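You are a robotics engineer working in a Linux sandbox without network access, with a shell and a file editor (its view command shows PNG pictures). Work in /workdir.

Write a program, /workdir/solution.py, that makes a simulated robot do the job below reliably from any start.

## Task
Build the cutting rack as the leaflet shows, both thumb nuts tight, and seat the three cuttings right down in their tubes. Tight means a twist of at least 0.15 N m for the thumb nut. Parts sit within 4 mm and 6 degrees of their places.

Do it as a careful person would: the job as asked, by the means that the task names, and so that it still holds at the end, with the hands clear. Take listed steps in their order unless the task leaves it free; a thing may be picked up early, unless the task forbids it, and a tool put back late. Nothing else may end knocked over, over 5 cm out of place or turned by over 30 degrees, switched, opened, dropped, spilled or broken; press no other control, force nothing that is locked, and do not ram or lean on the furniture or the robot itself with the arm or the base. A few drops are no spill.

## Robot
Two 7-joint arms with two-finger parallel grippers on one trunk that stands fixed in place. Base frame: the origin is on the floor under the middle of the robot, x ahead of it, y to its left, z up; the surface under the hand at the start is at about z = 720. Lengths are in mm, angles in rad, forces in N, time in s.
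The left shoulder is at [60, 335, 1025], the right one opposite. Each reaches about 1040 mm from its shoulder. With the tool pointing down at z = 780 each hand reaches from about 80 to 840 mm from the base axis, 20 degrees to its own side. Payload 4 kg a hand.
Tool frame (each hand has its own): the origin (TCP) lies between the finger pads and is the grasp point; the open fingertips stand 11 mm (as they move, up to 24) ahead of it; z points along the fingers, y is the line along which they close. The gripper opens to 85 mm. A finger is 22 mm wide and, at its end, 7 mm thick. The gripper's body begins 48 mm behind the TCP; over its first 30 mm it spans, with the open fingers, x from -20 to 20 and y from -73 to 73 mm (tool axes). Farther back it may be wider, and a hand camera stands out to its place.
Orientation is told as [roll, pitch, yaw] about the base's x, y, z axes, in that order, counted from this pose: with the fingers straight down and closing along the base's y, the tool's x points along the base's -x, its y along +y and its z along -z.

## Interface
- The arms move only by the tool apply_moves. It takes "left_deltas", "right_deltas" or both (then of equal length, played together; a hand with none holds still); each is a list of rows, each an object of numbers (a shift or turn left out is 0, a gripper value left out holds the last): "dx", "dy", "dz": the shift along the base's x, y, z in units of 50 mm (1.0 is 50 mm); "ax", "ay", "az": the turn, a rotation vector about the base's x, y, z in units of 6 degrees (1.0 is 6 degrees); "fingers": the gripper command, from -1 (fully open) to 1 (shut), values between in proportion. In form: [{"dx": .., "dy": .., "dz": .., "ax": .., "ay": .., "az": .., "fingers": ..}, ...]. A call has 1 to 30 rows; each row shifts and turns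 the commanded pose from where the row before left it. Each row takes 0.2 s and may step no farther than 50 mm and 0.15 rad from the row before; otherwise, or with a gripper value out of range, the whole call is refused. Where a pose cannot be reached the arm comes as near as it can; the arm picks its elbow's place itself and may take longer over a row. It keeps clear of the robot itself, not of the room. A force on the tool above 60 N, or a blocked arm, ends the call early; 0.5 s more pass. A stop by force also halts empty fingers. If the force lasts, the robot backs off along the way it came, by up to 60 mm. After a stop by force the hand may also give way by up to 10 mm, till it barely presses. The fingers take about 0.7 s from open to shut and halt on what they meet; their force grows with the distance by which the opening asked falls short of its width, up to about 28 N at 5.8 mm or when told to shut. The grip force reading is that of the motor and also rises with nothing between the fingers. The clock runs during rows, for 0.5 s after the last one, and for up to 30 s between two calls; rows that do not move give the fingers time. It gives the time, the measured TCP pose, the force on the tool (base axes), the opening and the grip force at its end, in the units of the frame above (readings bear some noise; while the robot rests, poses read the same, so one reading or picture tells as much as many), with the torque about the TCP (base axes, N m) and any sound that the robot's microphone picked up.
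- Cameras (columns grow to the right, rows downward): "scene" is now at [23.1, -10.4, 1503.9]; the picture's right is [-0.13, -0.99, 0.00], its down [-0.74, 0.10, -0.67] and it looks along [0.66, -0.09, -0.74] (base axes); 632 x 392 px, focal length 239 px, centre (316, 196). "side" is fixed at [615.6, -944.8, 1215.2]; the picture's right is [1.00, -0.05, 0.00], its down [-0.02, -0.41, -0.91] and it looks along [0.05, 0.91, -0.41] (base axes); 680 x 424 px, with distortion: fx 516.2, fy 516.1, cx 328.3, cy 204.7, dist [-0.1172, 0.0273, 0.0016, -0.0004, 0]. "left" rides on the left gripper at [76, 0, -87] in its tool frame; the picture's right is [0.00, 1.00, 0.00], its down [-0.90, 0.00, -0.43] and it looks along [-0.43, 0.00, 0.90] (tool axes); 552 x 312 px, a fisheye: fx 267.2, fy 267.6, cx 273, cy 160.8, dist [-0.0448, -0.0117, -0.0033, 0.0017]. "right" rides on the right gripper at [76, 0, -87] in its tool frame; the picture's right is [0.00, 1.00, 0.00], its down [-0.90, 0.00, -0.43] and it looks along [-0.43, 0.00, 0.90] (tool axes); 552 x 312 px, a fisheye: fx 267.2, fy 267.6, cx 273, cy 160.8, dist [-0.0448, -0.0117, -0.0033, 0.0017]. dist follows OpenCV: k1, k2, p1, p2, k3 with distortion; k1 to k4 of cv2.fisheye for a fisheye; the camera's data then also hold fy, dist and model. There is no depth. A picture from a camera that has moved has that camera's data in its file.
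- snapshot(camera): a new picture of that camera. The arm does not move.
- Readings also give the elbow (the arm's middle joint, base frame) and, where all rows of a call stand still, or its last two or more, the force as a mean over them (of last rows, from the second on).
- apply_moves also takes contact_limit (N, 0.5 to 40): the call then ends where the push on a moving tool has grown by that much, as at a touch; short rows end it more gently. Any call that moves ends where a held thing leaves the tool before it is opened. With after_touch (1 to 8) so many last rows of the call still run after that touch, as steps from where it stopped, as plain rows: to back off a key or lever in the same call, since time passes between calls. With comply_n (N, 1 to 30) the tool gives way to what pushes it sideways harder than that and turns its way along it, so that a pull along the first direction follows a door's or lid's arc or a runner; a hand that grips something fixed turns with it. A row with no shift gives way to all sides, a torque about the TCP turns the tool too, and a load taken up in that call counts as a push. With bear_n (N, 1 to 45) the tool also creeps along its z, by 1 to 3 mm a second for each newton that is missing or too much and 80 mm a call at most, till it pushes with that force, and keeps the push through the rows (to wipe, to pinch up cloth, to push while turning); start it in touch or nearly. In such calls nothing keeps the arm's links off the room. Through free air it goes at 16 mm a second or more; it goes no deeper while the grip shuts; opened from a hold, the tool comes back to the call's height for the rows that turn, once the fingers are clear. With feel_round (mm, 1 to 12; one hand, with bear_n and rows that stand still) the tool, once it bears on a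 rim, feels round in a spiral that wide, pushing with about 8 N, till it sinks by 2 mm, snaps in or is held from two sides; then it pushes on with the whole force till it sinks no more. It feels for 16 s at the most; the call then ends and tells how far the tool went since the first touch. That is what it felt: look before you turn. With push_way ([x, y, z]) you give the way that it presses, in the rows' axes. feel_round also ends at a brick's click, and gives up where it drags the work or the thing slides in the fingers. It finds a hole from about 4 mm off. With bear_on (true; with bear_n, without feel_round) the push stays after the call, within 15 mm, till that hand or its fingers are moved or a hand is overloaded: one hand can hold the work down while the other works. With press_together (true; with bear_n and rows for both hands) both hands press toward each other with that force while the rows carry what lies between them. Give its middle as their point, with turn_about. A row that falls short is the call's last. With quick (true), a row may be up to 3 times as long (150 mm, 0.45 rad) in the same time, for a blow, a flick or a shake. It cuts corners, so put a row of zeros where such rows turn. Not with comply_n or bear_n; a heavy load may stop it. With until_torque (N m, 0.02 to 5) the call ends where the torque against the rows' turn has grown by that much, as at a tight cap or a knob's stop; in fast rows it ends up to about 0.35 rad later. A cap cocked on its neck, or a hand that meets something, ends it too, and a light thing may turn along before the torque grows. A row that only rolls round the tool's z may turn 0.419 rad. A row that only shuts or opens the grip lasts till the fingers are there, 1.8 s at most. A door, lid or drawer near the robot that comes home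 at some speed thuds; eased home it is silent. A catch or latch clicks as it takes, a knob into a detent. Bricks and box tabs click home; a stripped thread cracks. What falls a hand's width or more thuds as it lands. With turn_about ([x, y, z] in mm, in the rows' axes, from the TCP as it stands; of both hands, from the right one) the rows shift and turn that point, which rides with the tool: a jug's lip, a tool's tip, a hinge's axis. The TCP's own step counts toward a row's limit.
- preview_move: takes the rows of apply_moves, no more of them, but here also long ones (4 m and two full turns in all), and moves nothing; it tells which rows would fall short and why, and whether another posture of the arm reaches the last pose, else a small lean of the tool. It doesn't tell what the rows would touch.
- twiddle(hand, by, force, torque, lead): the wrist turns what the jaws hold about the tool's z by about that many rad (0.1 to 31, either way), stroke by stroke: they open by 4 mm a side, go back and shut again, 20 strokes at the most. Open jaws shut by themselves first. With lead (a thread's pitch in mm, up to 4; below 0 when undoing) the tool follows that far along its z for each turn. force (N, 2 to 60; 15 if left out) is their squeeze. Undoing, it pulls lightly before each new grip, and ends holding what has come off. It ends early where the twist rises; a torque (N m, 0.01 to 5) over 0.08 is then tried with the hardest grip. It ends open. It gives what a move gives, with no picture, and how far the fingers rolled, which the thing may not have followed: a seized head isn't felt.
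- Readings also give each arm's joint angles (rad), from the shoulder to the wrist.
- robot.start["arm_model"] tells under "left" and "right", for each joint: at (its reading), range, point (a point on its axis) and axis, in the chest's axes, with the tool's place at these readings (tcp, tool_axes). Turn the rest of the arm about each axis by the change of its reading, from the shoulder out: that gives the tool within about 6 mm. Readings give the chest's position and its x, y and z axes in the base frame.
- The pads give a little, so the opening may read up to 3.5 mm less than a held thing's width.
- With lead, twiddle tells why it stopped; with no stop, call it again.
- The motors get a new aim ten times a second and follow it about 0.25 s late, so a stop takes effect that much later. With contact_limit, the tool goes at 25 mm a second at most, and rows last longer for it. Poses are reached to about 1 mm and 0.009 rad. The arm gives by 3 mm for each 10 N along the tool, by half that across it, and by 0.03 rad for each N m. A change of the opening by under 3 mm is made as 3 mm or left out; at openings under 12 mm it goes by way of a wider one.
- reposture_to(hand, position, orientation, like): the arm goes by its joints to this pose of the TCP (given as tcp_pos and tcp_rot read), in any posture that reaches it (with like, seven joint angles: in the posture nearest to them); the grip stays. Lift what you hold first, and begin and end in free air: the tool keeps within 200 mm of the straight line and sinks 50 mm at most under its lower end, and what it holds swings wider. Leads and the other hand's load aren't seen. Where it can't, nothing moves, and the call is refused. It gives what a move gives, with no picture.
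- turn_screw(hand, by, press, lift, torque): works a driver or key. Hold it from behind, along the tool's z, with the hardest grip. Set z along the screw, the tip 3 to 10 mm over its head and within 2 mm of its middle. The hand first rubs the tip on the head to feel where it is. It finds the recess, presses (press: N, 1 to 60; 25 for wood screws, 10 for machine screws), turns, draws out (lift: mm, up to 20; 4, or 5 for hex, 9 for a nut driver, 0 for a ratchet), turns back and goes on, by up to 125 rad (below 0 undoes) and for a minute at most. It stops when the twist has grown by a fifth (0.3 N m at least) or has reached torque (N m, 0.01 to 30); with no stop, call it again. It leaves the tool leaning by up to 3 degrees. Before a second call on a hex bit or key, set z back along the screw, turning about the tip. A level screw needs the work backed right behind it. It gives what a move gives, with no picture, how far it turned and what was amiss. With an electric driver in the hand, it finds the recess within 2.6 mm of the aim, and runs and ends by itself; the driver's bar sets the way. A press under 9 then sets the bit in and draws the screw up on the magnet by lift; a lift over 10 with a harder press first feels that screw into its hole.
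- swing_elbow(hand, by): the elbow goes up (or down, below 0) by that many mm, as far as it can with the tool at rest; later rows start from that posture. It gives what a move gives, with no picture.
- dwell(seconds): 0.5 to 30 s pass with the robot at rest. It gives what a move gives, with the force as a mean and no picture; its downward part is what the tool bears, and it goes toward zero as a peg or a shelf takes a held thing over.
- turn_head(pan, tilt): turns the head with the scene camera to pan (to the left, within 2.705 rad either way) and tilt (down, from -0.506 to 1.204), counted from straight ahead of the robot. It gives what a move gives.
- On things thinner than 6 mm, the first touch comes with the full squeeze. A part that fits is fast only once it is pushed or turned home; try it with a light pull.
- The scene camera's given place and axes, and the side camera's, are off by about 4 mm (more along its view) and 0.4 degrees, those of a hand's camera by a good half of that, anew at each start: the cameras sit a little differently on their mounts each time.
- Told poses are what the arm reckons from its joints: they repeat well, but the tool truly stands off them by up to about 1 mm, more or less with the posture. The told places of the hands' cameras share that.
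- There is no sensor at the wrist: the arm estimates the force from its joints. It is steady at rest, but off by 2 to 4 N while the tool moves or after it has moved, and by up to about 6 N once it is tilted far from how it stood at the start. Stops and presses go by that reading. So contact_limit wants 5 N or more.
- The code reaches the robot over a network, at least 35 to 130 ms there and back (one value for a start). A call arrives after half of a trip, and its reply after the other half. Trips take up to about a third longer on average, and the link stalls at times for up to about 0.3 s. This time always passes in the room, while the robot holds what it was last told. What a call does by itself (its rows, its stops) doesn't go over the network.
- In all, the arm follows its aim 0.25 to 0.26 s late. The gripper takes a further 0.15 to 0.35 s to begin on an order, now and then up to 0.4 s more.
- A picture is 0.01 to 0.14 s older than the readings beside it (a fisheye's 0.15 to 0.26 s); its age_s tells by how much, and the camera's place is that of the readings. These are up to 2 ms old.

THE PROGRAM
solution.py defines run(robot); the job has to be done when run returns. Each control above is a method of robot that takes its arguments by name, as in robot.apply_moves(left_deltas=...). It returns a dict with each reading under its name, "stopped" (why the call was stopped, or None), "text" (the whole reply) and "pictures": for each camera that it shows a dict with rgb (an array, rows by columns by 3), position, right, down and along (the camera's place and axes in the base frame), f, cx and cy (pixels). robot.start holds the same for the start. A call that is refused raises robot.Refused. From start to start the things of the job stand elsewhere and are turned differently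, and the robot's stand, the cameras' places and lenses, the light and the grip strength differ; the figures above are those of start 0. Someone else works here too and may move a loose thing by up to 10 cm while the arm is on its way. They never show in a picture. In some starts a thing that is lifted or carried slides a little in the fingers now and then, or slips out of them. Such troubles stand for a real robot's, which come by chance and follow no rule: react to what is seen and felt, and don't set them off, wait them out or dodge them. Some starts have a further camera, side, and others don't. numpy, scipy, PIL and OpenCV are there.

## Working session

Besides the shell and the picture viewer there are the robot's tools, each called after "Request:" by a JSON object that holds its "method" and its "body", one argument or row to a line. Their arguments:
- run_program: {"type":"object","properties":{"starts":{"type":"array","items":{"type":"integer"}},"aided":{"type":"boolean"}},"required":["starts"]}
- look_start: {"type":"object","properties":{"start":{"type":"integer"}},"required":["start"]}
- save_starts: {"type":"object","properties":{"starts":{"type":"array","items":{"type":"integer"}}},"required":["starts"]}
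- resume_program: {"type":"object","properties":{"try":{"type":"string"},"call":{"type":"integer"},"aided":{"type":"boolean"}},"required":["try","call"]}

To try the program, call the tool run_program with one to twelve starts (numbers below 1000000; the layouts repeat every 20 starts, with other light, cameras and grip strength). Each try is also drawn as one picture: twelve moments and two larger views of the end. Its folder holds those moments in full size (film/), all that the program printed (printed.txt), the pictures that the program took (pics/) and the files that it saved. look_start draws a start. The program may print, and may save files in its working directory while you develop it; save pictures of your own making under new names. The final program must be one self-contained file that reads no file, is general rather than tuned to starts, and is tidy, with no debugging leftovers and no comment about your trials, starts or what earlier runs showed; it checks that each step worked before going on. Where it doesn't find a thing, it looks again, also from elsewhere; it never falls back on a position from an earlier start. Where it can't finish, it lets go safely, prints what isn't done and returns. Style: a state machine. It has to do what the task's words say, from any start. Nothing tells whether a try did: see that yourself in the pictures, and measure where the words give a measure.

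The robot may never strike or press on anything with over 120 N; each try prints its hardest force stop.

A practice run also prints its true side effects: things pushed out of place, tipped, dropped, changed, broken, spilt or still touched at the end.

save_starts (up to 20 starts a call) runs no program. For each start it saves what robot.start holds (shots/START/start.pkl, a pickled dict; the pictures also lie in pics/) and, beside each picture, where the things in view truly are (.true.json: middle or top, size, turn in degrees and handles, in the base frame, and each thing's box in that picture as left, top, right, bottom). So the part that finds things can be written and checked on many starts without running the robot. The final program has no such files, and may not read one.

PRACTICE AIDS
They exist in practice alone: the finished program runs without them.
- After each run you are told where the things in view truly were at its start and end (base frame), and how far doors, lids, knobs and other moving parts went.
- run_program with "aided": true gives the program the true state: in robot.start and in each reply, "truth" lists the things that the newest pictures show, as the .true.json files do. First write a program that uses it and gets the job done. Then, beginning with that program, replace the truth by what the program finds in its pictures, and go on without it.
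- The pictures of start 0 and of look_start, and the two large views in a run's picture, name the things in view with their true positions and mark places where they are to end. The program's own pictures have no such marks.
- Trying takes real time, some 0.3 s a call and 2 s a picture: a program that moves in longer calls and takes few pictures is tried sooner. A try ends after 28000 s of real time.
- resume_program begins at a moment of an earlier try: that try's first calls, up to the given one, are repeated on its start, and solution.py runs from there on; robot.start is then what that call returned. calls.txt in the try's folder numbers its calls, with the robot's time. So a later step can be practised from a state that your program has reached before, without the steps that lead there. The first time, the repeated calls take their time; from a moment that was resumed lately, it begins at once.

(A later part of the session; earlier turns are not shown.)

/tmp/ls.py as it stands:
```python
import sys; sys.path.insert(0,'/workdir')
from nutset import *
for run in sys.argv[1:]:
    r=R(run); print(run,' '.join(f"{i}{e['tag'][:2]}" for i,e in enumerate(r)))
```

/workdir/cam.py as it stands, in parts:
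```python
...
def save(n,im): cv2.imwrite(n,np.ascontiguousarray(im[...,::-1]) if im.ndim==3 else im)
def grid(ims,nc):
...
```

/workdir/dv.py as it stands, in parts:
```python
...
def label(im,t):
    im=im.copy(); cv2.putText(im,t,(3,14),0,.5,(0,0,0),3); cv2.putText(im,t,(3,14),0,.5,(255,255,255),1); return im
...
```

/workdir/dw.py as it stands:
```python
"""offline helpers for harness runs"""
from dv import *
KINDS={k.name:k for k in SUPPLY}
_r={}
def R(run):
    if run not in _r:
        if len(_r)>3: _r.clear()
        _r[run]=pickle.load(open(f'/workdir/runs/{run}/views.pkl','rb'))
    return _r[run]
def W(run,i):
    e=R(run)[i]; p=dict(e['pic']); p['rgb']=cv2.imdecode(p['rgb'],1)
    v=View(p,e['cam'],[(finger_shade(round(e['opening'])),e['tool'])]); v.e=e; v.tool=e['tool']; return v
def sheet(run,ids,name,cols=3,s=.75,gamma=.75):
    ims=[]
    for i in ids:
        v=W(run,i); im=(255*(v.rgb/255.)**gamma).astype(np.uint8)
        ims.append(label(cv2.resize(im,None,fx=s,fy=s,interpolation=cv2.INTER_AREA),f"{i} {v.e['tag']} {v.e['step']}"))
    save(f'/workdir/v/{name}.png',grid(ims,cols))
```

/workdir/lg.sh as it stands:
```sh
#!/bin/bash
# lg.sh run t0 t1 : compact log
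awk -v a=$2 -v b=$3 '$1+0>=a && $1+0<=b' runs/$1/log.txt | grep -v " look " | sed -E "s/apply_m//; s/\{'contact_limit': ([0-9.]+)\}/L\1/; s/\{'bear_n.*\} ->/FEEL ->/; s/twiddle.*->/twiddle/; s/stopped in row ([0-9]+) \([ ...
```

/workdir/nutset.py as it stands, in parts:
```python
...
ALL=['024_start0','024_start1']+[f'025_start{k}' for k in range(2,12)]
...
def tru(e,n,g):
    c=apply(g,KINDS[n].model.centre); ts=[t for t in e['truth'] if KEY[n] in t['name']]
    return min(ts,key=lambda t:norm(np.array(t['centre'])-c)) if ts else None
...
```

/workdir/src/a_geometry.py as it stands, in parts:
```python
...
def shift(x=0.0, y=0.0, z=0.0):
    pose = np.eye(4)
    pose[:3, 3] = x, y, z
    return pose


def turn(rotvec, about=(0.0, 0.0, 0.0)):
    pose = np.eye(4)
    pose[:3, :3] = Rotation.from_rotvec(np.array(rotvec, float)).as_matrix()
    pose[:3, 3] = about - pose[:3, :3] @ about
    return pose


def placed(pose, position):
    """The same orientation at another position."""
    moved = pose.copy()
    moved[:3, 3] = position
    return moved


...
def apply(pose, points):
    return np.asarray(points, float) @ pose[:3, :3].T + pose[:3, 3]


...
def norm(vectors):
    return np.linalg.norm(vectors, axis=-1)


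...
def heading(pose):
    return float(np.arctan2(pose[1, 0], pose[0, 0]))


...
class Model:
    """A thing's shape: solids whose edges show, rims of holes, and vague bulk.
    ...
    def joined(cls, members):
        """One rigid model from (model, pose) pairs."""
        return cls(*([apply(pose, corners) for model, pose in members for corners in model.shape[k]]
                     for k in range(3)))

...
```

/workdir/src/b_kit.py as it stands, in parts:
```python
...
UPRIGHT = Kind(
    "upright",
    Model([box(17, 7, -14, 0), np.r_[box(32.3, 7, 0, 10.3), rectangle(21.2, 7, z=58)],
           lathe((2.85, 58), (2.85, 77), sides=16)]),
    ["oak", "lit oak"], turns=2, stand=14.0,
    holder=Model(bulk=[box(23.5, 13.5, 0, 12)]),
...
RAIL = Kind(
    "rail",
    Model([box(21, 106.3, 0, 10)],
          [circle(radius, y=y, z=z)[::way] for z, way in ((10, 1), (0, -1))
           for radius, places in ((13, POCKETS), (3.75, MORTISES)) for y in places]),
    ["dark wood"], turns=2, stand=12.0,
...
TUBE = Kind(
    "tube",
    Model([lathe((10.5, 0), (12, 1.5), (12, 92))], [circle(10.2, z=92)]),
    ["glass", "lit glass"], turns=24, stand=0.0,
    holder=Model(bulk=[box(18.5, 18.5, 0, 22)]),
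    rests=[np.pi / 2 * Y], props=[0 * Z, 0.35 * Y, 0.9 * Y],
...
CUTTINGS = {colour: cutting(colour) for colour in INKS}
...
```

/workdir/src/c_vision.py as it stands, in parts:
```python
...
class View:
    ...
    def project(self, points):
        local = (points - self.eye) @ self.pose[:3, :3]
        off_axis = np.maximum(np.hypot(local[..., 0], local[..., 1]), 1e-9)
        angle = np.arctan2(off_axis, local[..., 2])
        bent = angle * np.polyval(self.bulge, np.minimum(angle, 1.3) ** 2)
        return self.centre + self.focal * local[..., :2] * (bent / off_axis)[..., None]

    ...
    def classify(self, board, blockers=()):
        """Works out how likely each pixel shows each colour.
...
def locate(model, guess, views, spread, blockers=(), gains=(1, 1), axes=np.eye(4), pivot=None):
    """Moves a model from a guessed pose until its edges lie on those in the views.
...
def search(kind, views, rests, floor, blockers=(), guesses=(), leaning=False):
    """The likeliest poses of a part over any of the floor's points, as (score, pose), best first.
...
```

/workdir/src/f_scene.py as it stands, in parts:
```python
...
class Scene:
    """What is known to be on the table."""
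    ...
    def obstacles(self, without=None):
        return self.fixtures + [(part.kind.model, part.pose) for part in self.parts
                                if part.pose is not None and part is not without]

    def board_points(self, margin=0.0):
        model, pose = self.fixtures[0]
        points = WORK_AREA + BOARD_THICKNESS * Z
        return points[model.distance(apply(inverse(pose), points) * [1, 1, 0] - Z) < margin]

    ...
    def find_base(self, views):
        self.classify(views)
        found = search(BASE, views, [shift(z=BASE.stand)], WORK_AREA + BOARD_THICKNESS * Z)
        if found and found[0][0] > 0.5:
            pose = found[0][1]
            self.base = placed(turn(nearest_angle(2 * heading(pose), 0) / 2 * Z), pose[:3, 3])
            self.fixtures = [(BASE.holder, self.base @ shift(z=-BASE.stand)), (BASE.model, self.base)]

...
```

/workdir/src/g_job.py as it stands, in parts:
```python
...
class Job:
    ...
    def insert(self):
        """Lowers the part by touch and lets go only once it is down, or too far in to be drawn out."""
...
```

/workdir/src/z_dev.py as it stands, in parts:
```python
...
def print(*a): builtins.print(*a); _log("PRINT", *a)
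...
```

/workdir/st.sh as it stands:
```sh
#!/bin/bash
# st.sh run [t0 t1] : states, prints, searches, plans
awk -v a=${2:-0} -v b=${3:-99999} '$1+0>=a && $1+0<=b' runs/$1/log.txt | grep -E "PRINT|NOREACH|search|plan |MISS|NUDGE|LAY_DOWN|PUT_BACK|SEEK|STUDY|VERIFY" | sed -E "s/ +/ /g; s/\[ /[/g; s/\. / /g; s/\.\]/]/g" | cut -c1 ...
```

```bash
cd /workdir && W=200 ./lg.sh 030_start25 858 880; echo; W=200 ./lg.sh 030_start32 821 862 | grep -v "fit rack"
```

```text
 858.8 r 5 -> [658.3 -92.2 849. ] f[97 26 -2] y-2.91 j[-0.2 -0.9 0.3 -1.7 0.9] w45.2 F [4.8, 2.4, 1.9] 
 858.8 VERIFY pink cutting
 858.8 fit rack 0.86 [718.5 -75.4 752.2] moved [-0.6 -0. 0.1] [-0. -0.2 0.1] tilt 0.2 
 858.8 fit pink cutting 0.85 [718.1 -75.8 839.2] moved [-0.1 -0.4 -0. ] [0.2 -0.1 -0. ] tilt 0.3 TRUE [717.0, -75.0, 835.0] err [1.1 -0.8 5.7] yaw -82.0 tilt 0
 858.8 fit pink cutting 0.85 [718. -75.8 839.3] moved [-0.2 -0.4 0.1] [0.3 -0.1 -0. ] tilt 0.4 TRUE [717.0, -75.0, 835.0] err [1. -0.8 5.8] yaw -82.0 tilt 0
 858.8 fit pink cutting 0.84 [718.2 -75.8 839.1] moved [-0.2 0.1 0.4] [0.2 -0. 0. ] tilt 0.4 TRUE [717.0, -75.0, 835.0] err [1.2 -0.8 5.6] yaw -82.0 tilt 0
 858.8 fit pink cutting 0.84 [717.9 -75.9 839.3] moved [-0.5 0. 0.6] [0.3 0. 0. ] tilt 0.4 TRUE [717.0, -75.0, 835.0] err [0.9 -0.9 5.8] yaw -82.0 tilt 0
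 858.8 PLAN_MOVE yellow cutting
 858.8 plan right 1.53 [598.1 -290.8 794.8] [96. -26. -12.] [702.5 -125.9 854.2] [96. 26. -12.] w 25 goal [719.1 -121.4 839.2] ruled out [0, 0]
 858.8 APPROACH yellow cutting
 861.0 r 1 -> [658.4 -92.3 849.1] f[97 26 -2] y-2.91 j[-0.2 -0.9 0.3 -1.7 0.9] w53.3 F [4.8, 2.4, 1.9] 
 867.8 r 14 -> [554.2 -280.2 800.4] f[96 -26 -12] y2.89 j[0.8 0.2 -0.9 -1.6 -0.6] w53.3 F [3.1, 0.6, 2.2] 
 867.8 fit yellow cutting 0.81 [613.4 -295.1 779.3] moved [-1.3 0.2 -0.4] [0.2 0.2 0.1] tilt 0.3 TRUE [615.0, -295.0, 780.0] err [-1.6 -0.1 0.8] yaw -90.0 tilt 0
 867.8 fit yellow cutting 0.81 [613.3 -295.1 779.4] moved [-1.3 0.2 -0.3] [0.4 0.3 0.6] tilt 0.5 TRUE [615.0, -295.0, 780.0] err [-1.7 -0.1 0.9] yaw -90.0 tilt 0
 867.8 PICK yellow cutting
 869.0 r 2 -> [564.2 -281.3 798.6] f[96 -26 -13] y2.88 j[0.8 0.3 -0.9 -1.6 -0.6] w53.3 F [3.1, 1.1, 0.7] 
 872.2 r 13 L7.0 -> [596.2 -291.2 795.2] f[96 -26 -13] y2.88 j[0.7 0.3 -0.8 -1.5 -0.6] w53.3 F [1.5, 1.4, 0.9] 
 874.1 r 1 -> [595.2 -293.9 794.6] f[96 -26 -13] y2.88 j[0.7 0.3 -0.8 -1.5 -0.6] w33.1 F [1.8, -1.6, 1.7] 
 875.4 r 1 -> [596.2 -290.9 794.7] f[96 -26 -12] y2.88 j[0.7 0.3 -0.8 -1.6 -0.6] w53.3 F [2.7, 0.7, 0.8] 
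 876.8 r 4 -> [553.2 -279.1 800.5] f[96 -25 -12] y2.88 j[0.8 0.2 -0.9 -1.6 -0.7] w53.3 F [3.9, 1.2, 0.5] 
 876.8 PRINT yellow cutting: the fingers shut at 33.1 mm
 876.8 SEEK yellow cutting
 878.3 r 1 -> [553.3 -279.2 800.5] f[96 -25 -12] y2.88 j[0.8 0.2 -0.9 -1.6 -0.7] w85.1 F [3.9, 1.1, 0.5] 

 821.3 r 4 -> [689.1 -122.9 884.9] f[47 -2 -88] y-3.13 j[0.2 -0.4 0.9 0.7 -1. ] w32.4 F [0.7, 1.9, 1.7] 
 821.3 MISS [0.1 -0.4 -3.3] [-0.5 -0. 0.1]
 821.3 VERIFY right tube
 821.3 fit tube 0.79 [718.8 -122.7 748.1] moved [0.3 -0.1 2.1] [0. 0. 0.] tilt 0.3 TRUE [718.0, -122.0, 793.0] err [0.6 -0.8 1.1] yaw -98.0 tilt 0
 821.3 fit tube 0.79 [718.9 -122.6 748.8] moved [0.4 -0. 2.8] [0.1 -0. 0. ] tilt 0.3 TRUE [718.0, -122.0, 793.0] err [0.7 -0.7 1.8] yaw -98.0 tilt 0
 821.3 fit tube 0.79 [718.7 -122.8 748.3] moved [0.8 0. 1.6] [-0. 0.1 0. ] tilt 0.2 TRUE [718.0, -122.0, 793.0] err [0.5 -0.8 1.3] yaw -98.0 tilt 0
 821.3 fit tube 0.79 [718.3 -122.8 748.9] moved [0.4 0. 2.2] [-0. 0.4 0. ] tilt 0.1 TRUE [718.0, -122.0, 793.0] err [0.4 -0.8 1.9] yaw -98.0 tilt 0
 821.3 PLAN_MOVE green cutting
 821.3 plan left 2.25 [597.2 -360.6 794. ] [96. -25. -7.] [702.7 -26.2 852.4] [96. -26. -7.] w 25 goal [719.4 -30.7 838.2] ruled out [0, 0]
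 821.3 APPROACH green cutting
 826.8 r 19 -> [450.4 -390.2 1000.2] f[0 0 -100] y-2.60 j[-0.9 -1. 0.4 1.2 0.3] w32.4 F [0.5, 1.1, 0.7] 
 827.6 r repostu 0 {'position': [450.0, -390.0, 1000.0], 'orientation': [0.0, 0.0, -2.6]} -> [450.6 -390.2 1000.3] f[0 0 -100] y-2.60 j[-0.9 -1. 0.4 1.2 0.3] w32.4 F [0.5, 1.2, 0.7] 
 828.8 l 1 -> [450.1 390. 1000. ] f[0 0 -100] y2.60 j[-0.8 -1. 0.4 1.2 0.3] w53.3 F [1.0, 0.3, -0.2] 
 836.0 l 30 -> [545.7 -299.7 811.3] f[95 -24 -17] y2.87 j[1.1 -0.2 2.1 1.2 -2.5] w53.3 F [2.9, 1.7, -2.4] 
 837.4 l 4 -> [552.5 -347.7 798.6] f[96 -25 -8] y2.88 j[1.2 -0.2 2.1 1.2 -2.4] w53.3 F [3.5, 1.5, -3.3] 
 837.4 fit green cutting 0.70 [612.5 -364.1 779.1] moved [-1.3 0.8 -0.7] [-0.3 0.6 0. ] tilt 0.7 TRUE [612.0, -362.0, 779.0] err [0.5 -2.1 1.6] yaw -90.0 tilt 0
 837.4 fit green cutting 0.70 [612.2 -364. 779. ] moved [-1.6 0.8 -0.7] [-0.4 1.4 0.2] tilt 1.5 TRUE [612.0, -362.0, 779.0] err [0.3 -2. 1.5] yaw -90.0 tilt 0
 837.4 PICK green cutting
 838.5 l 2 -> [561.6 -350.2 795.7] f[96 -26 -7] y2.88 j[1.2 -0.2 2.1 1.2 -2.4] w53.3 F [3.2, 0.7, -2.3] 
 841.7 l 13 L7.0 -> [596.9 -360.9 793.9] f[97 -25 -7] y2.89 j[1.1 -0.2 2.1 1.1 -2.3] w53.3 F [5.1, 0.5, -2.7] 
 843.6 l 1 -> [596.7 -360.4 793.1] f[97 -25 -7] y2.88 j[1.1 -0.2 2.1 1.1 -2.3] w25.2 F [4.5, 0.2, -2.3] 
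 843.6 ALIGN green cutting
 848.2 l 20 -> [702.8 -26.1 921.1] f[96 -26 -7] y2.87 j[0.5 -0.2 2.7 1.3 -2.9] w24.5 F [5.5, -0.4, -2.7] 
 848.2 fit green cutting 0.63 [719.5 -30.4 907.9] moved [0.1 0.1 1.1] [1.3 1.7 0. ] tilt 2.4 TRUE [718.0, -29.0, 908.0] err [1.5 -1.4 1.4] yaw -93.0 tilt 2
 848.2 fit green cutting 0.63 [718.7 -30.1 909.3] moved [-0.8 0.4 2.4] [0.9 0.3 -0. ] tilt 1.3 TRUE [718.0, -29.0, 908.0] err [0.7 -1.2 2.8] yaw -93.0 tilt 2
 848.2 PUT_BACK green cutting
 848.2 LAY_DOWN green cutting
 852.8 l 18 -> [596.3 -360.4 864.2] f[97 -26 -3] y2.90 j[1.1 -0.3 2.2 1.2 -2.3] w24.5 F [5.1, -0.5, -1.9] 
 859.1 l 28 L7.0 -> [596.7 -360.1 791.1] f[97 -25 -3] y2.90 j[1.1 -0.3 2.2 1.2 -2.3] w24.5 F [5.9, 0.3, -2.6] STOP28: the force on the tool changed by as much as was asked; the commanded pose now lies
 860.5 l 1 -> [596.6 -360.1 791. ] f[97 -25 -4] y2.90 j[1.1 -0.3 2.2 1.2 -2.3] w53.3 F [6.2, -0.3, -3.1] 
 861.9 l 4 -> [553.2 -349.2 791.9] f[97 -25 -4] y2.90 j[1.2 -0.3 2.2 1.3 -2.4] w53.3 F [3.0, 1.6, -2.4] 
 861.9 PLAN_MOVE green cutting
 861.9 plan left 2.59 [597.1 -360.3 792.7] [97. -25. -7.] [702.7 -26.2 852.4] [96. -26. -7.] w 25 goal [719.4 -30.7 838.2] ruled out [0, 0]
 861.9 APPROACH green cutting
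```

```bash
cd /workdir && cat > /tmp/c2.py <<'E'
import sys; sys.path.insert(0,'/workdir')
from nutset import *
r=R('030_start25'); ids=[i for i,e in enumerate(r) if e['step'] and 'cutting' in e['step'] and e['tag'] in('approach','insert')][:5]
print(ids)
for t in r[ids[0]]['truth']:
    if 'cutting' in t['name'] and 'rack' not in t['name']: print(t['name'],t['centre'],t['size'])
ims=[]
for i in ids:
    v=W('030_start25',i); e=v.e; n=e['step']; k=KINDS[n]; T=e['fits'][0][2]
    px=v.project(apply(T,[[0,0,10.]]))[0].astype(int); x0=max(px[0]-75,0); y0=max(px[1]-90,0)
    im=(255*(v.rgb/255.)**.75).astype(np.uint8)[y0:y0+160,x0:x0+150]; im=cv2.copyMakeBorder(im,0,160-im.shape[0],0,150-im.shape[1],0)
    ims.append(label(cv2.resize(im,None,fx=2.4,fy=2.4,interpolation=cv2.INTER_CUBIC),f"{i} {e['tag']} {n}"))
save('/workdir/v/c2.png',grid(ims,3))
E
python3 /tmp/c2.py
```

```text
[48, 50, 52, 54, 56]
ivy cutting [612.0, -362.0, 779.0] [38.0, 34.0, 91.0]
nerve plant cutting [613.0, -432.0, 775.0] [37.0, 31.0, 85.0]
peperomia cutting [615.0, -295.0, 780.0] [40.0, 30.0, 94.0]
```

View /workdir/v/c2.png

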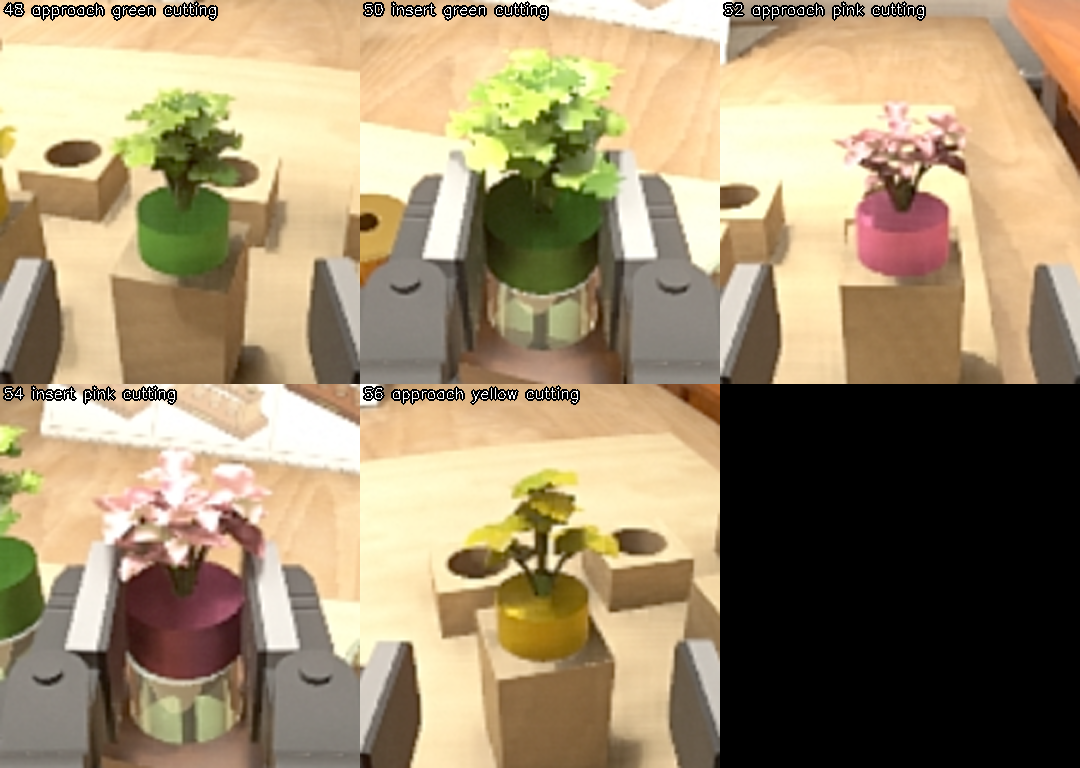

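```bash
cd /workdir && for r in runs/02[458]_* runs/030_*; do awk -v r=${r:5} '/ fit .*cutting/ {lastfit=$0} /PICK .*cutting/ {on=3; name=$3; fit=lastfit; next} on>0 {on--; if(on==0){ n=split(fit,a,/[\[\]]/); sub(/.*-> */,"",$0); print r,name,"est",a[2],"| tcp",$0}}' $r/log.txt; done | sed -E "s/ +/ /g; s/j\[[^]]*\]//; s/\[ /[/g" | cut -c1-150
```

```text
024_start0 green est 611.6 -364.2 780.2 | tcp [595.8 -368.7 794.3] f[96 26 -13] y-2.88 j7 0.7 w25.2 F [1.1, -1.4, 0.9] 
024_start0 pink est 613.4 -433.1 778.7 | tcp [597.6 -424.9 795.3] f[85 -49 -17] y2.62 j7 -0.3 w24.4 F [0.3, -2.9, 1.8] 
024_start0 yellow est 613.3 -294.8 779.5 | tcp [597.3 -290.4 793.9] f[96 -26 -12] y2.88 j7 -0.4 w25.6 F [-0.2, -2.1, 1.4] 
024_start1 green est 613. -364.3 778.7 | tcp [596.8 -368.7 794. ] f[96 25 -13] y-2.89 j7 0.7 w25.2 F [-0.3, 1.8, 0.8] 
024_start1 pink est 612.7 -432.3 779.3 | tcp [596. -437.1 794.9] f[95 26 -17] y-2.88 j7 0.5 w25.2 F [-0.4, 2.1, -1.6] 
024_start1 yellow est 611.9 -294.4 779.7 | tcp [595.8 -290. 794.3] f[96 -26 -13] y2.87 j7 -0.4 w24.8 F [1.7, 2.3, -0.5] 
025_start10 green est 611.8 -364.2 779.6 | tcp [596.1 -369.3 793.9] f[96 26 -12] y-2.89 j7 0.6 w24.8 F [-1.0, -1.5, -3.0] 
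025_start10 pink est 613.2 -433.3 778.6 | tcp [598. -424.6 794.9] f[85 -50 -18] y2.62 j7 -0.2 w24.8 F [-0.5, 0.3, -2.8] 
025_start10 yellow est 612.7 -295.1 779. | tcp [595.6 -290.3 794.1] f[96 -26 -12] y2.87 j7 -0.4 w24.8 F [0.2, -1.2, -2.2] 
025_start2 green est 612.5 -363.9 778.4 | tcp [595.6 -369.1 792.8] f[96 25 -11] y-2.88 j7 0.6 w24.8 F [-0.3, -1.9, 1.4] 
025_start2 pink est 612.9 -432.4 779.1 | tcp [596.3 -437.4 794.3] f[95 24 -18] y-2.88 j7 0.4 w25.2 F [-0.3, -0.6, 1.5] 
025_start2 yellow est 613.5 -294.9 778.7 | tcp [596.9 -291.1 793.9] f[96 -25 -13] y2.87 j7 -0.4 w25.2 F [-2.1, -0.3, 1.0] 
025_start4 green est 612.9 -364.6 778.7 | tcp [596.7 -369.3 794.1] f[96 26 -13] y-2.89 j7 0.7 w25.1 F [-2.4, 3.7, 3.8] 
025_start4 pink est 613.2 -432.9 778.9 | tcp [596.7 -437.4 793.9] f[95 25 -17] y-2.87 j7 0.5 w25.1 F [1.4, 0.1, 1.4] 
025_start4 yellow est 612.3 -295.2 779.5 | tcp [596. -291.3 794.2] f[96 -25 -12] y2.88 j7 -0.4 w24.8 F [2.1, 5.5, 2.8] 
028_start1 green est 611.7 -364.2 779.5 | tcp [594.5 -368.7 793.7] f[96 26 -13] y-2.89 j7 0.5 w24.8 F [0.9, -1.4, 0.2] 
028_start1 yellow est 612.2 -294.6 779.2 | tcp [596.1 -290.5 794.3] f[96 -25 -12] y2.88 j7 -0.4 w24.8 F [0.8, 1.5, -0.4] 
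028_start1 yellow est 750.8 -286.7 742.5 | tcp [744.6 -275.8 762.9] f[-11 -7 -99] y2.36 j7 2.1 w24.8 F [4.5, 0.6, 1.3] 
030_start23 green est 611.8 -364.5 779.9 | tcp [596.5 -368.4 794.4] f[96 26 -13] y-2.88  w24.7 F [-2.6, 0.5, 0.1] 
030_start23 pink est 613.1 -433.1 779. | tcp [596.1 -433.3 791.4] f[100 0 -2] y-3.12  w24.7 F [-1.2, 2.2, -2.0] 
030_start23 yellow est 612.1 -294.6 780. | tcp [596.3 -290.3 794.6] f[96 -26 -13] y2.88  w24.7 F [-2.3, 1.7, -1.7] 
030_start25 green est 613.3 -363.2 779. | tcp [596.8 -368.1 794. ] f[96 26 -12] y-2.89  w24.8 F [2.3, -1.3, 0.6] 
030_start25 pink est 613.2 -432.8 779.4 | tcp [596.4 -432.6 792.4] f[100 0 -2] y3.14  w24.8 F [1.4, 1.7, 0.1] 
030_start25 yellow est 613.3 -295.1 779.4 | tcp [595.2 -293.9 794.6] f[96 -26 -13] y2.88  w33.1 F [1.8, -1.6, 1.7] 
030_start27 green est 612.3 -363.3 778.6 | tcp [595. -368. 793.4] f[96 26 -13] y-2.88  w24.8 F [-1.9, 0.7, 0.5] 
030_start27 pink est 612.2 -431.9 779.2 | tcp [596.2 -431.5 792.2] f[100 0 -2] y-3.14  w24.8 F [-1.4, -0.3, 1.2] 
030_start27 yellow est 612.5 -294.7 778.6 | tcp [596.2 -290.3 794.1] f[96 -26 -12] y2.88  w24.3 F [-0.5, -0.2, 2.1] 
030_start29 green est 612.2 -363.7 780. | tcp [594.9 -368.9 795. ] f[96 26 -13] y-2.89  w24.9 F [-2.8, -1.0, -3.8] 
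030_start29 pink est 612.8 -432.6 779.4 | tcp [595.8 -432.5 792.1] f[100 0 -2] y-3.14  w25.3 F [-3.3, 1.2, -1.7] 
030_start29 yellow est 612.2 -294.6 779.8 | tcp [595.2 -290.9 795.1] f[96 -25 -12] y2.88  w24.9 F [-1.7, 2.3, -3.9] 
030_start31 green est 612.2 -364.4 779.6 | tcp [596. -368.6 795.1] f[96 26 -12] y-2.88  w25.4 F [0.1, -3.0, 1.2] 
030_start31 pink est 613.3 -433.4 779.5 | tcp [598.7 -424.8 794.6] f[86 -50 -12] y2.62  w24.6 F [-0.3, -0.8, 2.8] 
030_start31 yellow est 612.3 -295.3 779.9 | tcp [596.1 -298.9 792.5] f[96 27 -2] y-2.87  w25.7 F [0.8, -1.5, 2.0] 
030_start32 green est 612.2 -364. 779. | tcp [596.7 -360.4 793.1] f[97 -25 -7] y2.88  w25.2 F [4.5, 0.2, -2.3] 
030_start32 green est 613.2 -364.7 778.6 | tcp [596.7 -360.1 792.3] f[97 -25 -7] y2.89  w24.8 F [3.3, -0.3, -2.1] 
```

```bash
cd /workdir && grep -E "twiddle|FASTEN|PRINT" runs/030_start26/log.txt | head -32 | sed -E "s/ +/ /g; s/\{.*\} ->//; s/f\[[^]]*\] y[^ ]* j\[[^]]*\]//; s/F \[[^]]*\]//" | cut -c1-230
```

```text
 194.8 FASTEN right thumb nut
 236.5 r twiddle 0  [ 719.6 -166.5 847.6]  w35.6  fingers rolled: 7.994
 274.1 r twiddle 0  [ 718.4 -166.4 847.8]  w35.3  fingers rolled: 7.994
 311.0 r twiddle 0  [ 718.6 -165.6 847.3]  w35.3  fingers rolled: 7.994
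 348.0 r twiddle 0  [ 719. -166.5 846.8]  w36.3  fingers rolled: 7.994
 387.7 r twiddle 0  [ 717.7 -164.9 848. ]  w36.0  fingers rolled: 7.994
 431.4 r twiddle 0  [ 717.7 -165.9 848. ]  w36.0  fingers rolled: 7.994
 474.1 r twiddle 0  [ 717.6 -165.8 847.6]  w36.0  fingers rolled: 7.994
 517.1 r twiddle 0  [ 717.6 -165.6 848.8]  w36.0  fingers rolled: 7.994
 567.9 r twiddle 0  [ 717.3 -165.4 848.3]  w35.6  the twist at the wrist rose to the torque asked for fingers rolled: 7.383
 572.7 PRINT right thumb nut: the nut does not get tight
 572.7 FASTEN right thumb nut
 629.9 r twiddle 0  [ 717.4 -166.7 848.6]  w36.0  fingers rolled: 7.994
 664.3 r twiddle 0  [ 717.8 -165.6 848. ]  w35.6  the twist at the wrist rose to the torque asked for fingers rolled: 3.752
 697.4 r twiddle 0  [ 719.7 -166.2 847.6]  w35.6  the twist at the wrist rose to the torque asked for fingers rolled: 3.77
 746.6 FASTEN left thumb nut
 789.0 l twiddle 0  [717. 15.9 849. ]  w35.3  fingers rolled: 7.994
 826.6 l twiddle 0  [716.4 16.8 848.1]  w35.3  fingers rolled: 7.994
 863.7 l twiddle 0  [717.1 17.2 848.1]  w36.3  fingers rolled: 7.994
 900.4 l twiddle 0  [716.5 17.9 848.2]  w36.3  fingers rolled: 7.994
 940.2 l twiddle 0  [718.1 15.9 849.1]  w36.0  fingers rolled: 7.994
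 976.9 l twiddle 0  [717.2 16.2 848.1]  w36.0  it turns too hard, or the strokes slip, at about 0.23 N m fingers rolled: 5.061
1020.5 l twiddle 0  [717.9 17.3 848.5]  w36.0  fingers rolled: 7.994
1063.5 l twiddle 0  [717.5 16.4 848.9]  w36.0  fingers rolled: 7.994
1104.7 l twiddle 0  [718.1 16.4 846.7]  w36.0  fingers rolled: 7.994
1112.2 PRINT left thumb nut: the nut does not get tight
1112.2 FASTEN left thumb nut
1151.6 l twiddle 0  [718.1 17.1 848.8]  w36.0  the twist at the wrist rose to the torque asked for fingers rolled: 4.73
1200.5 l twiddle 0  [717.4 16.4 847.7]  w36.0  the twist at the wrist rose to the torque asked for fingers rolled: 6.632
1208.1 PRINT left tube: the part is not where it was seen
1273.2 PRINT left tube: a closer look does not show the part
1339.6 PRINT left tube: a closer look does not show the part
```

```bash
cd /workdir && t=$(grep -m1 "PLAN_MOVE left tube" runs/030_start26/log.txt | awk '{print int($1)}'); W=250 ./st.sh 030_start26 $t | head -75
```

```text
1203.5 plan left 0.05 [559.2 77.7 833 ] [39 -24 -89] [713.6 -25.2 847.7] [41 -24 -88] w 24 goal [720.2 -29.1 746.7] ruled out [0, 0]
1208.1 PRINT left tube: the part is not where it was seen
1208.1 SEEK left tube
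1229.1 search tube 4 34.9s 0.17 [565 71 778] t3; 0.17 [835 57 769] t52; 0.16 [741 -28 843] t29; 0.15 [818 -4 779] t20 TRUE [698.0, -290.0, 778.0] err [-133 360.5 -0.3] yaw -90.0 tilt 0
1229.1 STUDY left tube
1273.2 search tube 4 17.2s 0.13 [580 31 738] t91; 0.07 [522 56 756] t47; 0.03 [601 38 768] t51 TRUE [698.0, -290.0, 778.0] err [-117.8 321.4 -39.6] yaw -90.0 tilt 0
1273.2 PRINT left tube: a closer look does not show the part
1273.2 SEEK left tube
1310.2 search tube 4 20.2s 0.57 [532 58 764] t33; 0.52 [529 1 759] t44; 0.33 [524 226 751] t62; 0.25 [648 360 758] t50 TRUE [698.0, -290.0, 778.0] err [-166.4 348.3 -14.1] yaw -90.0 tilt 0
1310.2 STUDY left tube
1339.6 search tube 4 17.8s 0.10 [573 74 767] t91; 0.09 [576 51 743] t90; 0.05 [525 57 742] t75 TRUE [698.0, -290.0, 778.0] err [-124.7 364 -11 ] yaw -90.0 tilt 0
1339.6 PRINT left tube: a closer look does not show the part
1339.6 SEEK left tube
1380.8 search tube 4 37.1s 0.33 [701 -290 779] t4; 0.22 [733 -22 842] t51; 0.17 [728 -355 743] t89; 0.14 [578 66 770] t66 TRUE [698.0, -290.0, 778.0] err [2.5 -0.3 1.1] yaw -90.0 tilt 0
1380.8 STUDY left tube
1425.3 search tube 4 16.9s 0.33 [701 -291 778] t4; 0.11 [708 -257 759] t77; 0.10 [678 -268 770] t51; 0.08 [745 -289 778] t2 TRUE [698.0, -290.0, 778.0] err [3 -1.1 -0.1] yaw -90.0 tilt 0
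1425.3 plan right 0.04 [689.9 -292 832.3] [53 5 -85] [713.6 -32.8 847.7] [42 24 -88] w 24 goal [720.2 -29.1 746.7] ruled out [0, 0]
1479.8 MISS [-3.3 0.2 -8.6] [-0.3 0.7 -0.9]
1480.7 PRINT left tube: the part does not go in
1480.7 PUT_BACK left tube
1480.7 LAY_DOWN left tube
1489.7 NOREACH l [559.5 77 824 ] [713.6 -25.2 847.7] left hand would fall short: row 6, 7 (row 6: the arm would meet the other arm; short by 86.0 mm and 0.0 rad; another posture of the arm reaches the last pose)
1489.7 plan right 0.05 [559.5 69.4 824 ] [39 24 -89] [713.6 -32.8 847.7] [42 24 -88] w 24 goal [720.2 -29.1 746.7] ruled out [0, 1]
1491.4 PRINT left tube: the part is not where it was seen
1491.4 SEEK left tube
1512.3 search tube 4 31.2s 0.51 [585 96 742] t91; 0.26 [571 60 778] t67; 0.17 [741 -20 843] t36; 0.09 [850 60 744] t90 TRUE [582.0, 97.0, 744.0] err [2.8 -1.1 -1.9] yaw -70.0 tilt 90
1512.3 STUDY left tube
1551.2 search tube 4 17.6s 0.36 [583 96 742] t94; 0.14 [542 91 777] t64 TRUE [582.0, 97.0, 744.0] err [1.3 -0.6 -1.5] yaw -70.0 tilt 90
1551.2 plan left 2.02 [623.4 113.1 758.5] [-13 -5 -99] [701.3 -29 835.1] [100 -0 -7] w 24 goal [720.2 -29.1 746.7] ruled out [0, 1]
1573.8 PRINT left tube: the part lies a little differently
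1573.8 plan right 0.21 [598.9 104.1 759.3] [28 12 -95] [640.5 -41 760.6] [36 -0 -93] w 24 goal [667 -41 743.9] ruled out [0, 1]
1589.6 PRINT left tube: the part lies a little differently
1589.6 NUDGE left tube
1589.6 PRINT left tube: there is no room to take hold of the part
1589.6 SEEK left tube
1632.5 search tube 4 22.8s 0.58 [584 95 744] t90; 0.31 [548 80 766] t90; 0.05 [718 -25 795] t1 TRUE [582.0, 97.0, 744.0] err [2.2 -1.7 -0.4] yaw -70.0 tilt 90
1632.5 STUDY left tube
1665.6 search tube 4 18.3s 0.39 [584 95 745] t90 TRUE [582.0, 97.0, 744.0] err [2.2 -1.7 0.9] yaw -70.0 tilt 90
1665.6 plan left 1.52 [626.4 111.4 760.3] [-25 -9 -96] [704.8 -29 838 ] [96 -0 -27] w 24 goal [720.2 -29.1 746.7] ruled out [0, 1]
1688.7 PRINT left tube: the part lies a little differently
1688.7 plan right 0.20 [601.4 104.8 762.7] [34 15 -93] [640.5 -41 760.6] [36 0 -93] w 24 goal [667 -41 743.9] ruled out [0, 1]
1704.4 PRINT left tube: the part lies a little differently
1704.4 NUDGE left tube
1704.4 PRINT left tube: there is no room to take hold of the part
1728.9 PRINT Not done: left tube, middle tube, right tube, green cutting, pink cutting, yellow cutting.
```

```bash
cd /workdir && python3 /tmp/ls.py 030_start26; grep "search tube" runs/030_start26/log.txt | head -4 | sed -E "s/ +/ /g" | cut -c1-200; python3 - <<'E'
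from nutset import *
sheet('030_start26',[2,3,4,29,30,31],'s26',cols=3,s=.75,gamma=1)
E
```

```text
030_start26 0ge 1ge 2su 3su 4su 5su 6su 7su 8su 9re 10ap 11al 12in 13ve 14ap 15al 16al 17in 18ve 19ap 20al 21in 22ve 23ap 24al 25in 26ve 27fa 28fa 29ap 30al 31in 32ve 33fa 34fa 35ap 36se 37se 38se 39st 40st 41st 42se 43se 44se 45se 46st 47st 48st 49se 50se 51se 52se 53st 54st 55st 56ap 57al 58in 59ap 60se 61se 62se 63st 64st 65st 66ap 67ap 68se 69se 70se 71se 72st 73st 74st 75ap 76ap
 29.0 search tube 1 2.8s 0.54 [ 700 -430 778] t1; 0.47 [ 701 -360 779] t3; 0.42 [ 698 -292 779] t1; 0.31 [ 713 -408 779] t2 TRUE [698.0, -428.0, 778.0] err [ 2.1 -1.7 -0.2] yaw -90.0 tilt 0
 29.0 search tube 1 3.1s 0.42 [ 701 -360 779] t3; 0.41 [ 698 -296 778] t3; 0.31 [564 74 778] t2; 0.22 [564 50 778] t3 TRUE [698.0, -359.0, 778.0] err [ 3.1 -1.2 0.6] yaw -90.0 tilt 0
 29.0 search tube 1 2.6s 0.31 [564 74 778] t2; 0.25 [ 715 -410 779] t1; 0.22 [587 105 778] t1; 0.22 [564 50 778] t3 TRUE [698.0, -290.0, 778.0] err [-133.7 363.9 -0.1] yaw -90.0 tilt 0
1229.1 search tube 4 34.9s 0.17 [565 71 778] t3; 0.17 [835 57 769] t52; 0.16 [741 -28 843] t29; 0.15 [818 -4 779] t20 TRUE [698.0, -290.0, 778.0] err [-133. 360.5 -0.3] yaw -90.0 tilt 0
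```

View /workdir/v/s26.png

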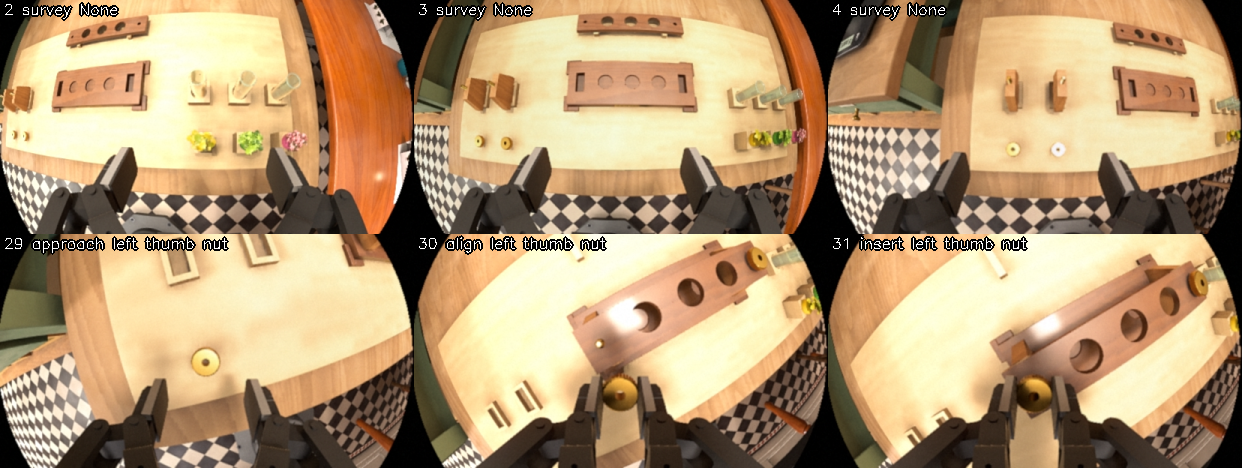

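```bash
cd /workdir && cat > /tmp/hs.py <<'E'
import sys,time; sys.path.insert(0,'/workdir')
from nutset import *
runs=sys.argv[1:] or ALL[::2]+[f'030_start{k}' for k in (22,23,25,26,27,29,31,32)]
for run in runs:
    vs=[W(run,i) for i in (2,3,4)]; s=Scene(); s.find_base(vs); s.classify(vs)
    tr=dict(truth=[t for v in vs for t in v.e['truth']]); out=[]
    for kind in (TUBE,CUTTINGS['yellow'],CUTTINGS['pink'],UPRIGHT):
        H=Model(kind.holder.shape[2])
        finds=search(kind,vs,[shift(z=kind.stand)],s.board_points(),s.obstacles()); good,bad=[],[]
        for sc,p in finds[:6]:
            facing=s.base if kind.round else turn(heading(p)*Z)
            hp,sup=locate(H,placed(facing,p[:3,3]-kind.stand*Z),vs,(2.5,2.5,1,.005,.005,.03),s.obstacles()+[(kind.model,p)])
            t=tru(tr,kind.name,p); err=norm(p[:2,3]-t['centre'][:2]); e2=norm(hp[:2,3]-t['centre'][:2])
            (good if err<8 else bad).append(f"{sc*100:.0f}/{sup*100:.0f}"+(f"({err:.0f},{e2:.0f})" if err<8 else ''))
        out.append(f"{kind.name[:3]} {' '.join(good)} X {' '.join(bad[:3])}")
    print(run[9:],' | '.join(out),flush=True)
E
python3 /tmp/hs.py
```

```text
0 tub 44/70(1,1) 41/69(5,1) 33/72(2,1) X 28/35 26/39 22/32 | yel 40/61(1,1) X 27/44 24/64 | pin 44/58(2,2) X  | upr 67/54(2,7) 65/74(2,2) X 22/30
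2 tub 46/55(4,1) 36/57(5,2) 32/60(2,2) X 19/26 19/21 17/31 | yel 35/52(3,2) X 28/45 23/56 | pin 37/52(2,1) X 20/44 | upr 60/76(1,1) 59/49(1,6) X 
4 tub 38/66(4,0) 33/71(7,0) X 45/68 21/26 17/23 | yel 39/60(3,1) X 30/42 24/61 | pin 40/58(2,1) X  | upr 68/52(1,6) 66/64(1,4) X 
6 tub 41/70(6,0) 38/73(5,1) 34/73(3,1) X 21/26 19/37 14/20 | yel 42/62(2,2) X 27/43 22/62 | pin 40/59(2,1) X 27/51 | upr 71/65(1,2) 68/78(1,1) X 
8 tub 44/71(2,1) 39/72(5,0) 37/70(2,1) X 32/38 22/41 20/30 | yel 40/66(2,2) X 27/51 | pin 47/63(1,1) X 25/45 | upr 70/83(1,1) 70/55(1,1) X 
10 tub 50/66(8,1) 42/69(3,1) 37/73(2,0) X 27/35 24/48 23/28 | yel 39/62(3,2) X 30/51 25/65 | pin 45/68(2,1) X  | upr 64/78(0,1) 63/54(0,6) X 22/29
22 tub 42/69(2,1) 41/69(3,1) 36/69(3,1) X 28/36 23/28 21/35 | yel 40/63(2,2) X 28/50 25/66 | pin 42/67(4,1) X 32/53 | upr 70/49(1,7) 70/74(1,2) X 18/26
23 tub 43/72(1,1) 42/73(3,1) 37/74(2,1) X 27/35 27/41 23/45 | yel 43/66(2,3) X 29/52 8/23 | pin 50/63(2,1) X 17/39 | upr 72/55(1,6) 70/79(1,1) X 
25 tub 46/64(8,1) 42/72(5,1) 34/72(3,1) X 24/33 21/39 13/23 | yel 37/64(1,2) X 28/53 24/69 12/32 | pin 46/65(2,2) X 17/40 | upr 61/75(1,1) 60/50(0,5) X 
26 tub 54/67(3,1) 47/68(6,1) 42/71(2,1) X 31/26 18/39 17/3 | yel 37/62(1,1) X 29/43 21/67 | pin 38/61(2,1) X 26/41 | upr 51/53(3,7) 50/77(3,2) X 18/24
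27 tub 40/70(2,2) 40/70(4,1) 34/71(3,2) X 26/35 21/26 21/41 | yel 39/59(2,2) X 28/49 23/67 | pin 44/54(8,7) X  | upr 74/62(0,1) 73/79(0,1) X 20/28
29 tub 43/72(3,1) 39/73(1,0) 36/74(2,1) X 31/38 27/39 24/31 | yel 38/66(2,1) X 27/55 20/68 | pin 47/67(2,1) X 18/42 | upr 71/48(1,1) 68/74(1,1) X 
31 tub 47/63(6,1) 43/70(3,1) 37/71(2,1) X 28/39 24/38 14/26 | yel 40/64(2,3) X 30/45 23/60 | pin 43/64(1,1) X  | upr 64/55(1,7) 63/82(1,2) X 
32 tub 57/70(3,2) 50/74(7,2) 45/75(4,2) X 31/37 30/24 25/45 | yel 35/60(2,2) X 31/54 | pin 45/66(3,3) X  | upr 58/62(2,3) 57/80(2,1) X 20/29
```

```bash
cd /workdir && cat > /tmp/hs.py <<'E'
import sys,time; sys.path.insert(0,'/workdir')
from nutset import *
runs=sys.argv[1:] or ALL[1::2]+['025_start4']+[f'030_start{k}' for k in (22,25,26,27,31,32)]
for run in runs:
    vs=[W(run,i) for i in (2,3,4)]; s=Scene(); s.find_base(vs); s.classify(vs)
    tr=dict(truth=[t for v in vs for t in v.e['truth']]); out=[]
    for kind in (TUBE,CUTTINGS['yellow'],CUTTINGS['pink'],UPRIGHT,RAIL):
        J=Model.joined([(kind.model,np.eye(4)),(Model(kind.holder.shape[2]),shift(z=-kind.stand))])
        finds=search(kind,vs,[shift(z=kind.stand)],s.board_points(),s.obstacles()); good,bad=[],[]
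        for sc,p in finds[:6]:
            facing=s.base if kind.round else turn(heading(p)*Z)
            hp,sup=locate(J,placed(facing,p[:3,3]),vs,(4,4,1,.005,.005,.03),s.obstacles())
            t=tru(tr,kind.name,p); err=norm(p[:2,3]-t['centre'][:2]); e2=norm(hp[:2,3]-t['centre'][:2])
            (good if err<10 else bad).append(f"{sc*100:.0f}/{sup*100:.0f}"+(f"({err:.0f},{e2:.0f})" if err<10 else ''))
        out.append(f"{kind.name[:3]} {' '.join(good)} X {' '.join(bad[:2])}")
    print(run[9:],' | '.join(out),flush=True)
E
python3 /tmp/hs.py
```

```text
1 tub 46/63(4,1) 40/59(4,1) 35/53(1,1) X 27/35 25/32 | yel 34/55(3,3) X 27/51 23/62 | pin 43/54(2,1) X 25/51 | upr 63/68(1,1) 61/77(1,1) X 24/29 | rai 71/76(1,1) X 6/17
3 tub 42/59(8,0) 36/55(4,0) 33/55(4,0) X 24/27 20/25 | yel 36/52(1,2) X 27/43 21/60 | pin 40/53(2,1) X 14/45 | upr 66/74(1,1) 65/67(1,1) X  | rai 70/72(1,1) X 7/16
5 tub 41/62(2,3) 37/60(3,3) 33/56(6,3) X 27/32 25/60 | yel 36/60(4,3) X 29/48 22/64 | pin 41/53(4,3) X 26/55 | upr 63/70(2,2) 62/72(1,1) X 20/25 | rai 68/73(3,3) X 7/15
7 tub 43/62(1,1) 38/59(5,1) 35/58(3,0) X 27/31 25/27 | yel 39/51(3,5) X 29/45 24/57 | pin 40/54(3,2) X 22/47 | upr 61/69(1,1) 60/74(1,1) X  | rai 67/71(1,1) X 5/16 2/14
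9 tub 40/65(2,1) 37/61(3,2) 34/60(3,1) X 28/34 25/31 | yel 39/62(2,2) X 27/47 22/67 | pin 42/59(4,0) X 31/54 | upr 71/77(1,1) 68/67(1,1) X  | rai 73/78(0,0) X 8/16
11 tub 40/54(4,1) 34/56(4,1) 29/53(4,1) X 30/33 26/30 | yel 35/50(2,1) X 26/52 24/63 | pin 39/57(2,4) X 17/31 | upr 65/67(1,1) 63/76(0,1) X 20/24 | rai 71/73(1,1) X 7/19
4 tub 45/64(8,0) 38/60(4,0) 33/58(7,0) X 21/28 17/27 | yel 39/56(3,1) X 30/44 24/62 | pin 40/56(2,1) X  | upr 68/73(1,1) 66/74(1,1) X  | rai 73/78(1,1) X 7/14 3/11
22 tub 42/64(2,1) 41/64(3,1) 36/61(3,1) X 28/33 23/34 | yel 40/62(2,2) X 28/50 25/66 | pin 42/61(4,1) X 32/57 | upr 70/69(1,1) 70/78(1,1) X 18/23 | rai 74/79(1,1) X 8/15
25 tub 46/65(8,1) 42/65(5,0) 34/60(3,0) X 24/29 21/22 | yel 37/62(1,2) X 28/51 24/70 | pin 46/64(2,2) X 17/49 | upr 61/76(1,1) 60/68(0,1) X  | rai 69/79(1,1) X 6/12 4/16
26 tub 54/64(3,1) 47/59(6,1) 42/56(2,1) X 31/26 18/26 | yel 37/62(1,1) X 29/47 21/69 | pin 38/57(2,1) X 26/52 | upr 51/64(3,2) 50/71(3,3) X 18/30 | rai 62/71(3,3) X 6/16 4/12
27 tub 40/66(2,2) 40/63(4,2) 34/61(3,1) X 26/33 21/33 | yel 39/58(2,2) X 28/50 23/67 | pin 44/56(8,8) X  | upr 74/74(0,0) 73/79(0,0) X 20/25 | rai 77/82(1,1) X 6/12
31 tub 47/64(6,1) 43/65(3,1) 37/61(2,1) X 28/64 24/29 | yel 40/65(2,3) X 30/48 23/61 | pin 43/61(1,1) X  | upr 64/71(1,1) 63/78(1,2) X  | rai 69/73(2,2) X 9/19
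32 tub 57/69(3,2) 50/66(7,2) 45/61(4,2) X 31/32 30/30 | yel 35/62(2,2) X 31/52 | pin 45/64(3,3) X  | upr 58/70(2,1) 57/77(2,1) X 20/29 | rai 72/80(2,3) X 8/17
```

```bash
cd /workdir && cat tw.sh; for r in 22 23 25 26 27 29 31 32; do echo -n "$r: "; grep -E "twiddle|FASTEN" runs/030_start$r/log.txt | sed -E "s/.*FASTEN.*/|/; s/.*the twist at the wrist.*rolled: ([0-9.]{3}).*/T\1/; s/.*at about ([0-9.]+) N m.*rolled: ([0-9.]{3}).*/S\1@\2/; s/.*rolled: ([0-9.]{3}).*/\1/" | tr '\n' ' '; echo; done; grep -m2 -h "grip" runs/030_start26/calls.txt | head; head -c 600 runs/030_start26/calls.txt
```

```text
#!/bin/bash
for r in "$@"; do echo "== $r"; grep -E "twiddle|PRINT|FASTEN|MISS" runs/$r/log.txt | sed -E "s/twiddle.*->//; s/the twist at the wrist rose to the torque asked for/TWIST/; s/ +/ /g" | cut -c1-${W:-150} | head -${N:-22}; done
22: | 7.9 7.9 7.9 7.9 T5.9 T0.0 | 7.9 7.9 7.9 7.9 T5.6 T0.2 
23: | 7.9 7.9 7.9 7.9 T5.9 T0.3 | 7.9 7.9 7.9 7.9 T6.4 T0.3 
25: | 7.9 7.9 7.9 7.9 T5.9 T0.0 | 7.9 7.9 7.9 7.9 T5.6 T0.0 
26: | 7.9 7.9 7.9 7.9 7.9 7.9 7.9 7.9 T7.3 | 7.9 T3.7 T3.7 | 7.9 7.9 7.9 7.9 7.9 S0.23@5.0 7.9 7.9 7.9 | T4.7 T6.6 
27: | 7.9 7.9 7.9 7.9 T5.9 T0.0 | 7.9 7.9 7.9 7.9 T5.9 T0.3 
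29: | 7.9 7.9 7.9 7.9 T5.9 T0.0 | 7.9 7.9 7.9 7.9 T5.6 T0.0 
31: | 7.9 7.9 7.9 7.9 T6.1 T0.0 | 7.9 7.9 7.9 7.9 T6.4 T0.0 
32: | 7.9 7.9 7.9 7.9 T5.9 T0.0 | 7.9 7.9 7.9 7.9 T5.6 T0.0 
1 0.1 s snapshot
2 6.8 s reposture_to
3 6.8 s snapshot
4 13.9 s reposture_to
5 14.0 s preview_move
6 16.7 s apply_moves
7 16.8 s snapshot
8 16.9 s preview_move
9 20.0 s apply_moves
10 20.1 s snapshot
11 24.3 s apply_moves
12 25.8 s reposture_to
13 25.8 s preview_move
14 29.0 s apply_moves
15 29.1 s snapshot
16 44.1 s preview_move
17 46.0 s apply_moves
18 46.1 s snapshot
19 49.7 s apply_moves
20 50.6 s reposture_to
21 50.7 s preview_move
22 55.9 s apply_moves
23 55.9 s snapshot
24 56.0 s preview_move
25 59.0 s apply_moves
26 59.0 s snapshot
27 59.1 s preview_move
28 62.1 s apply_moves
29 62.1 s
```

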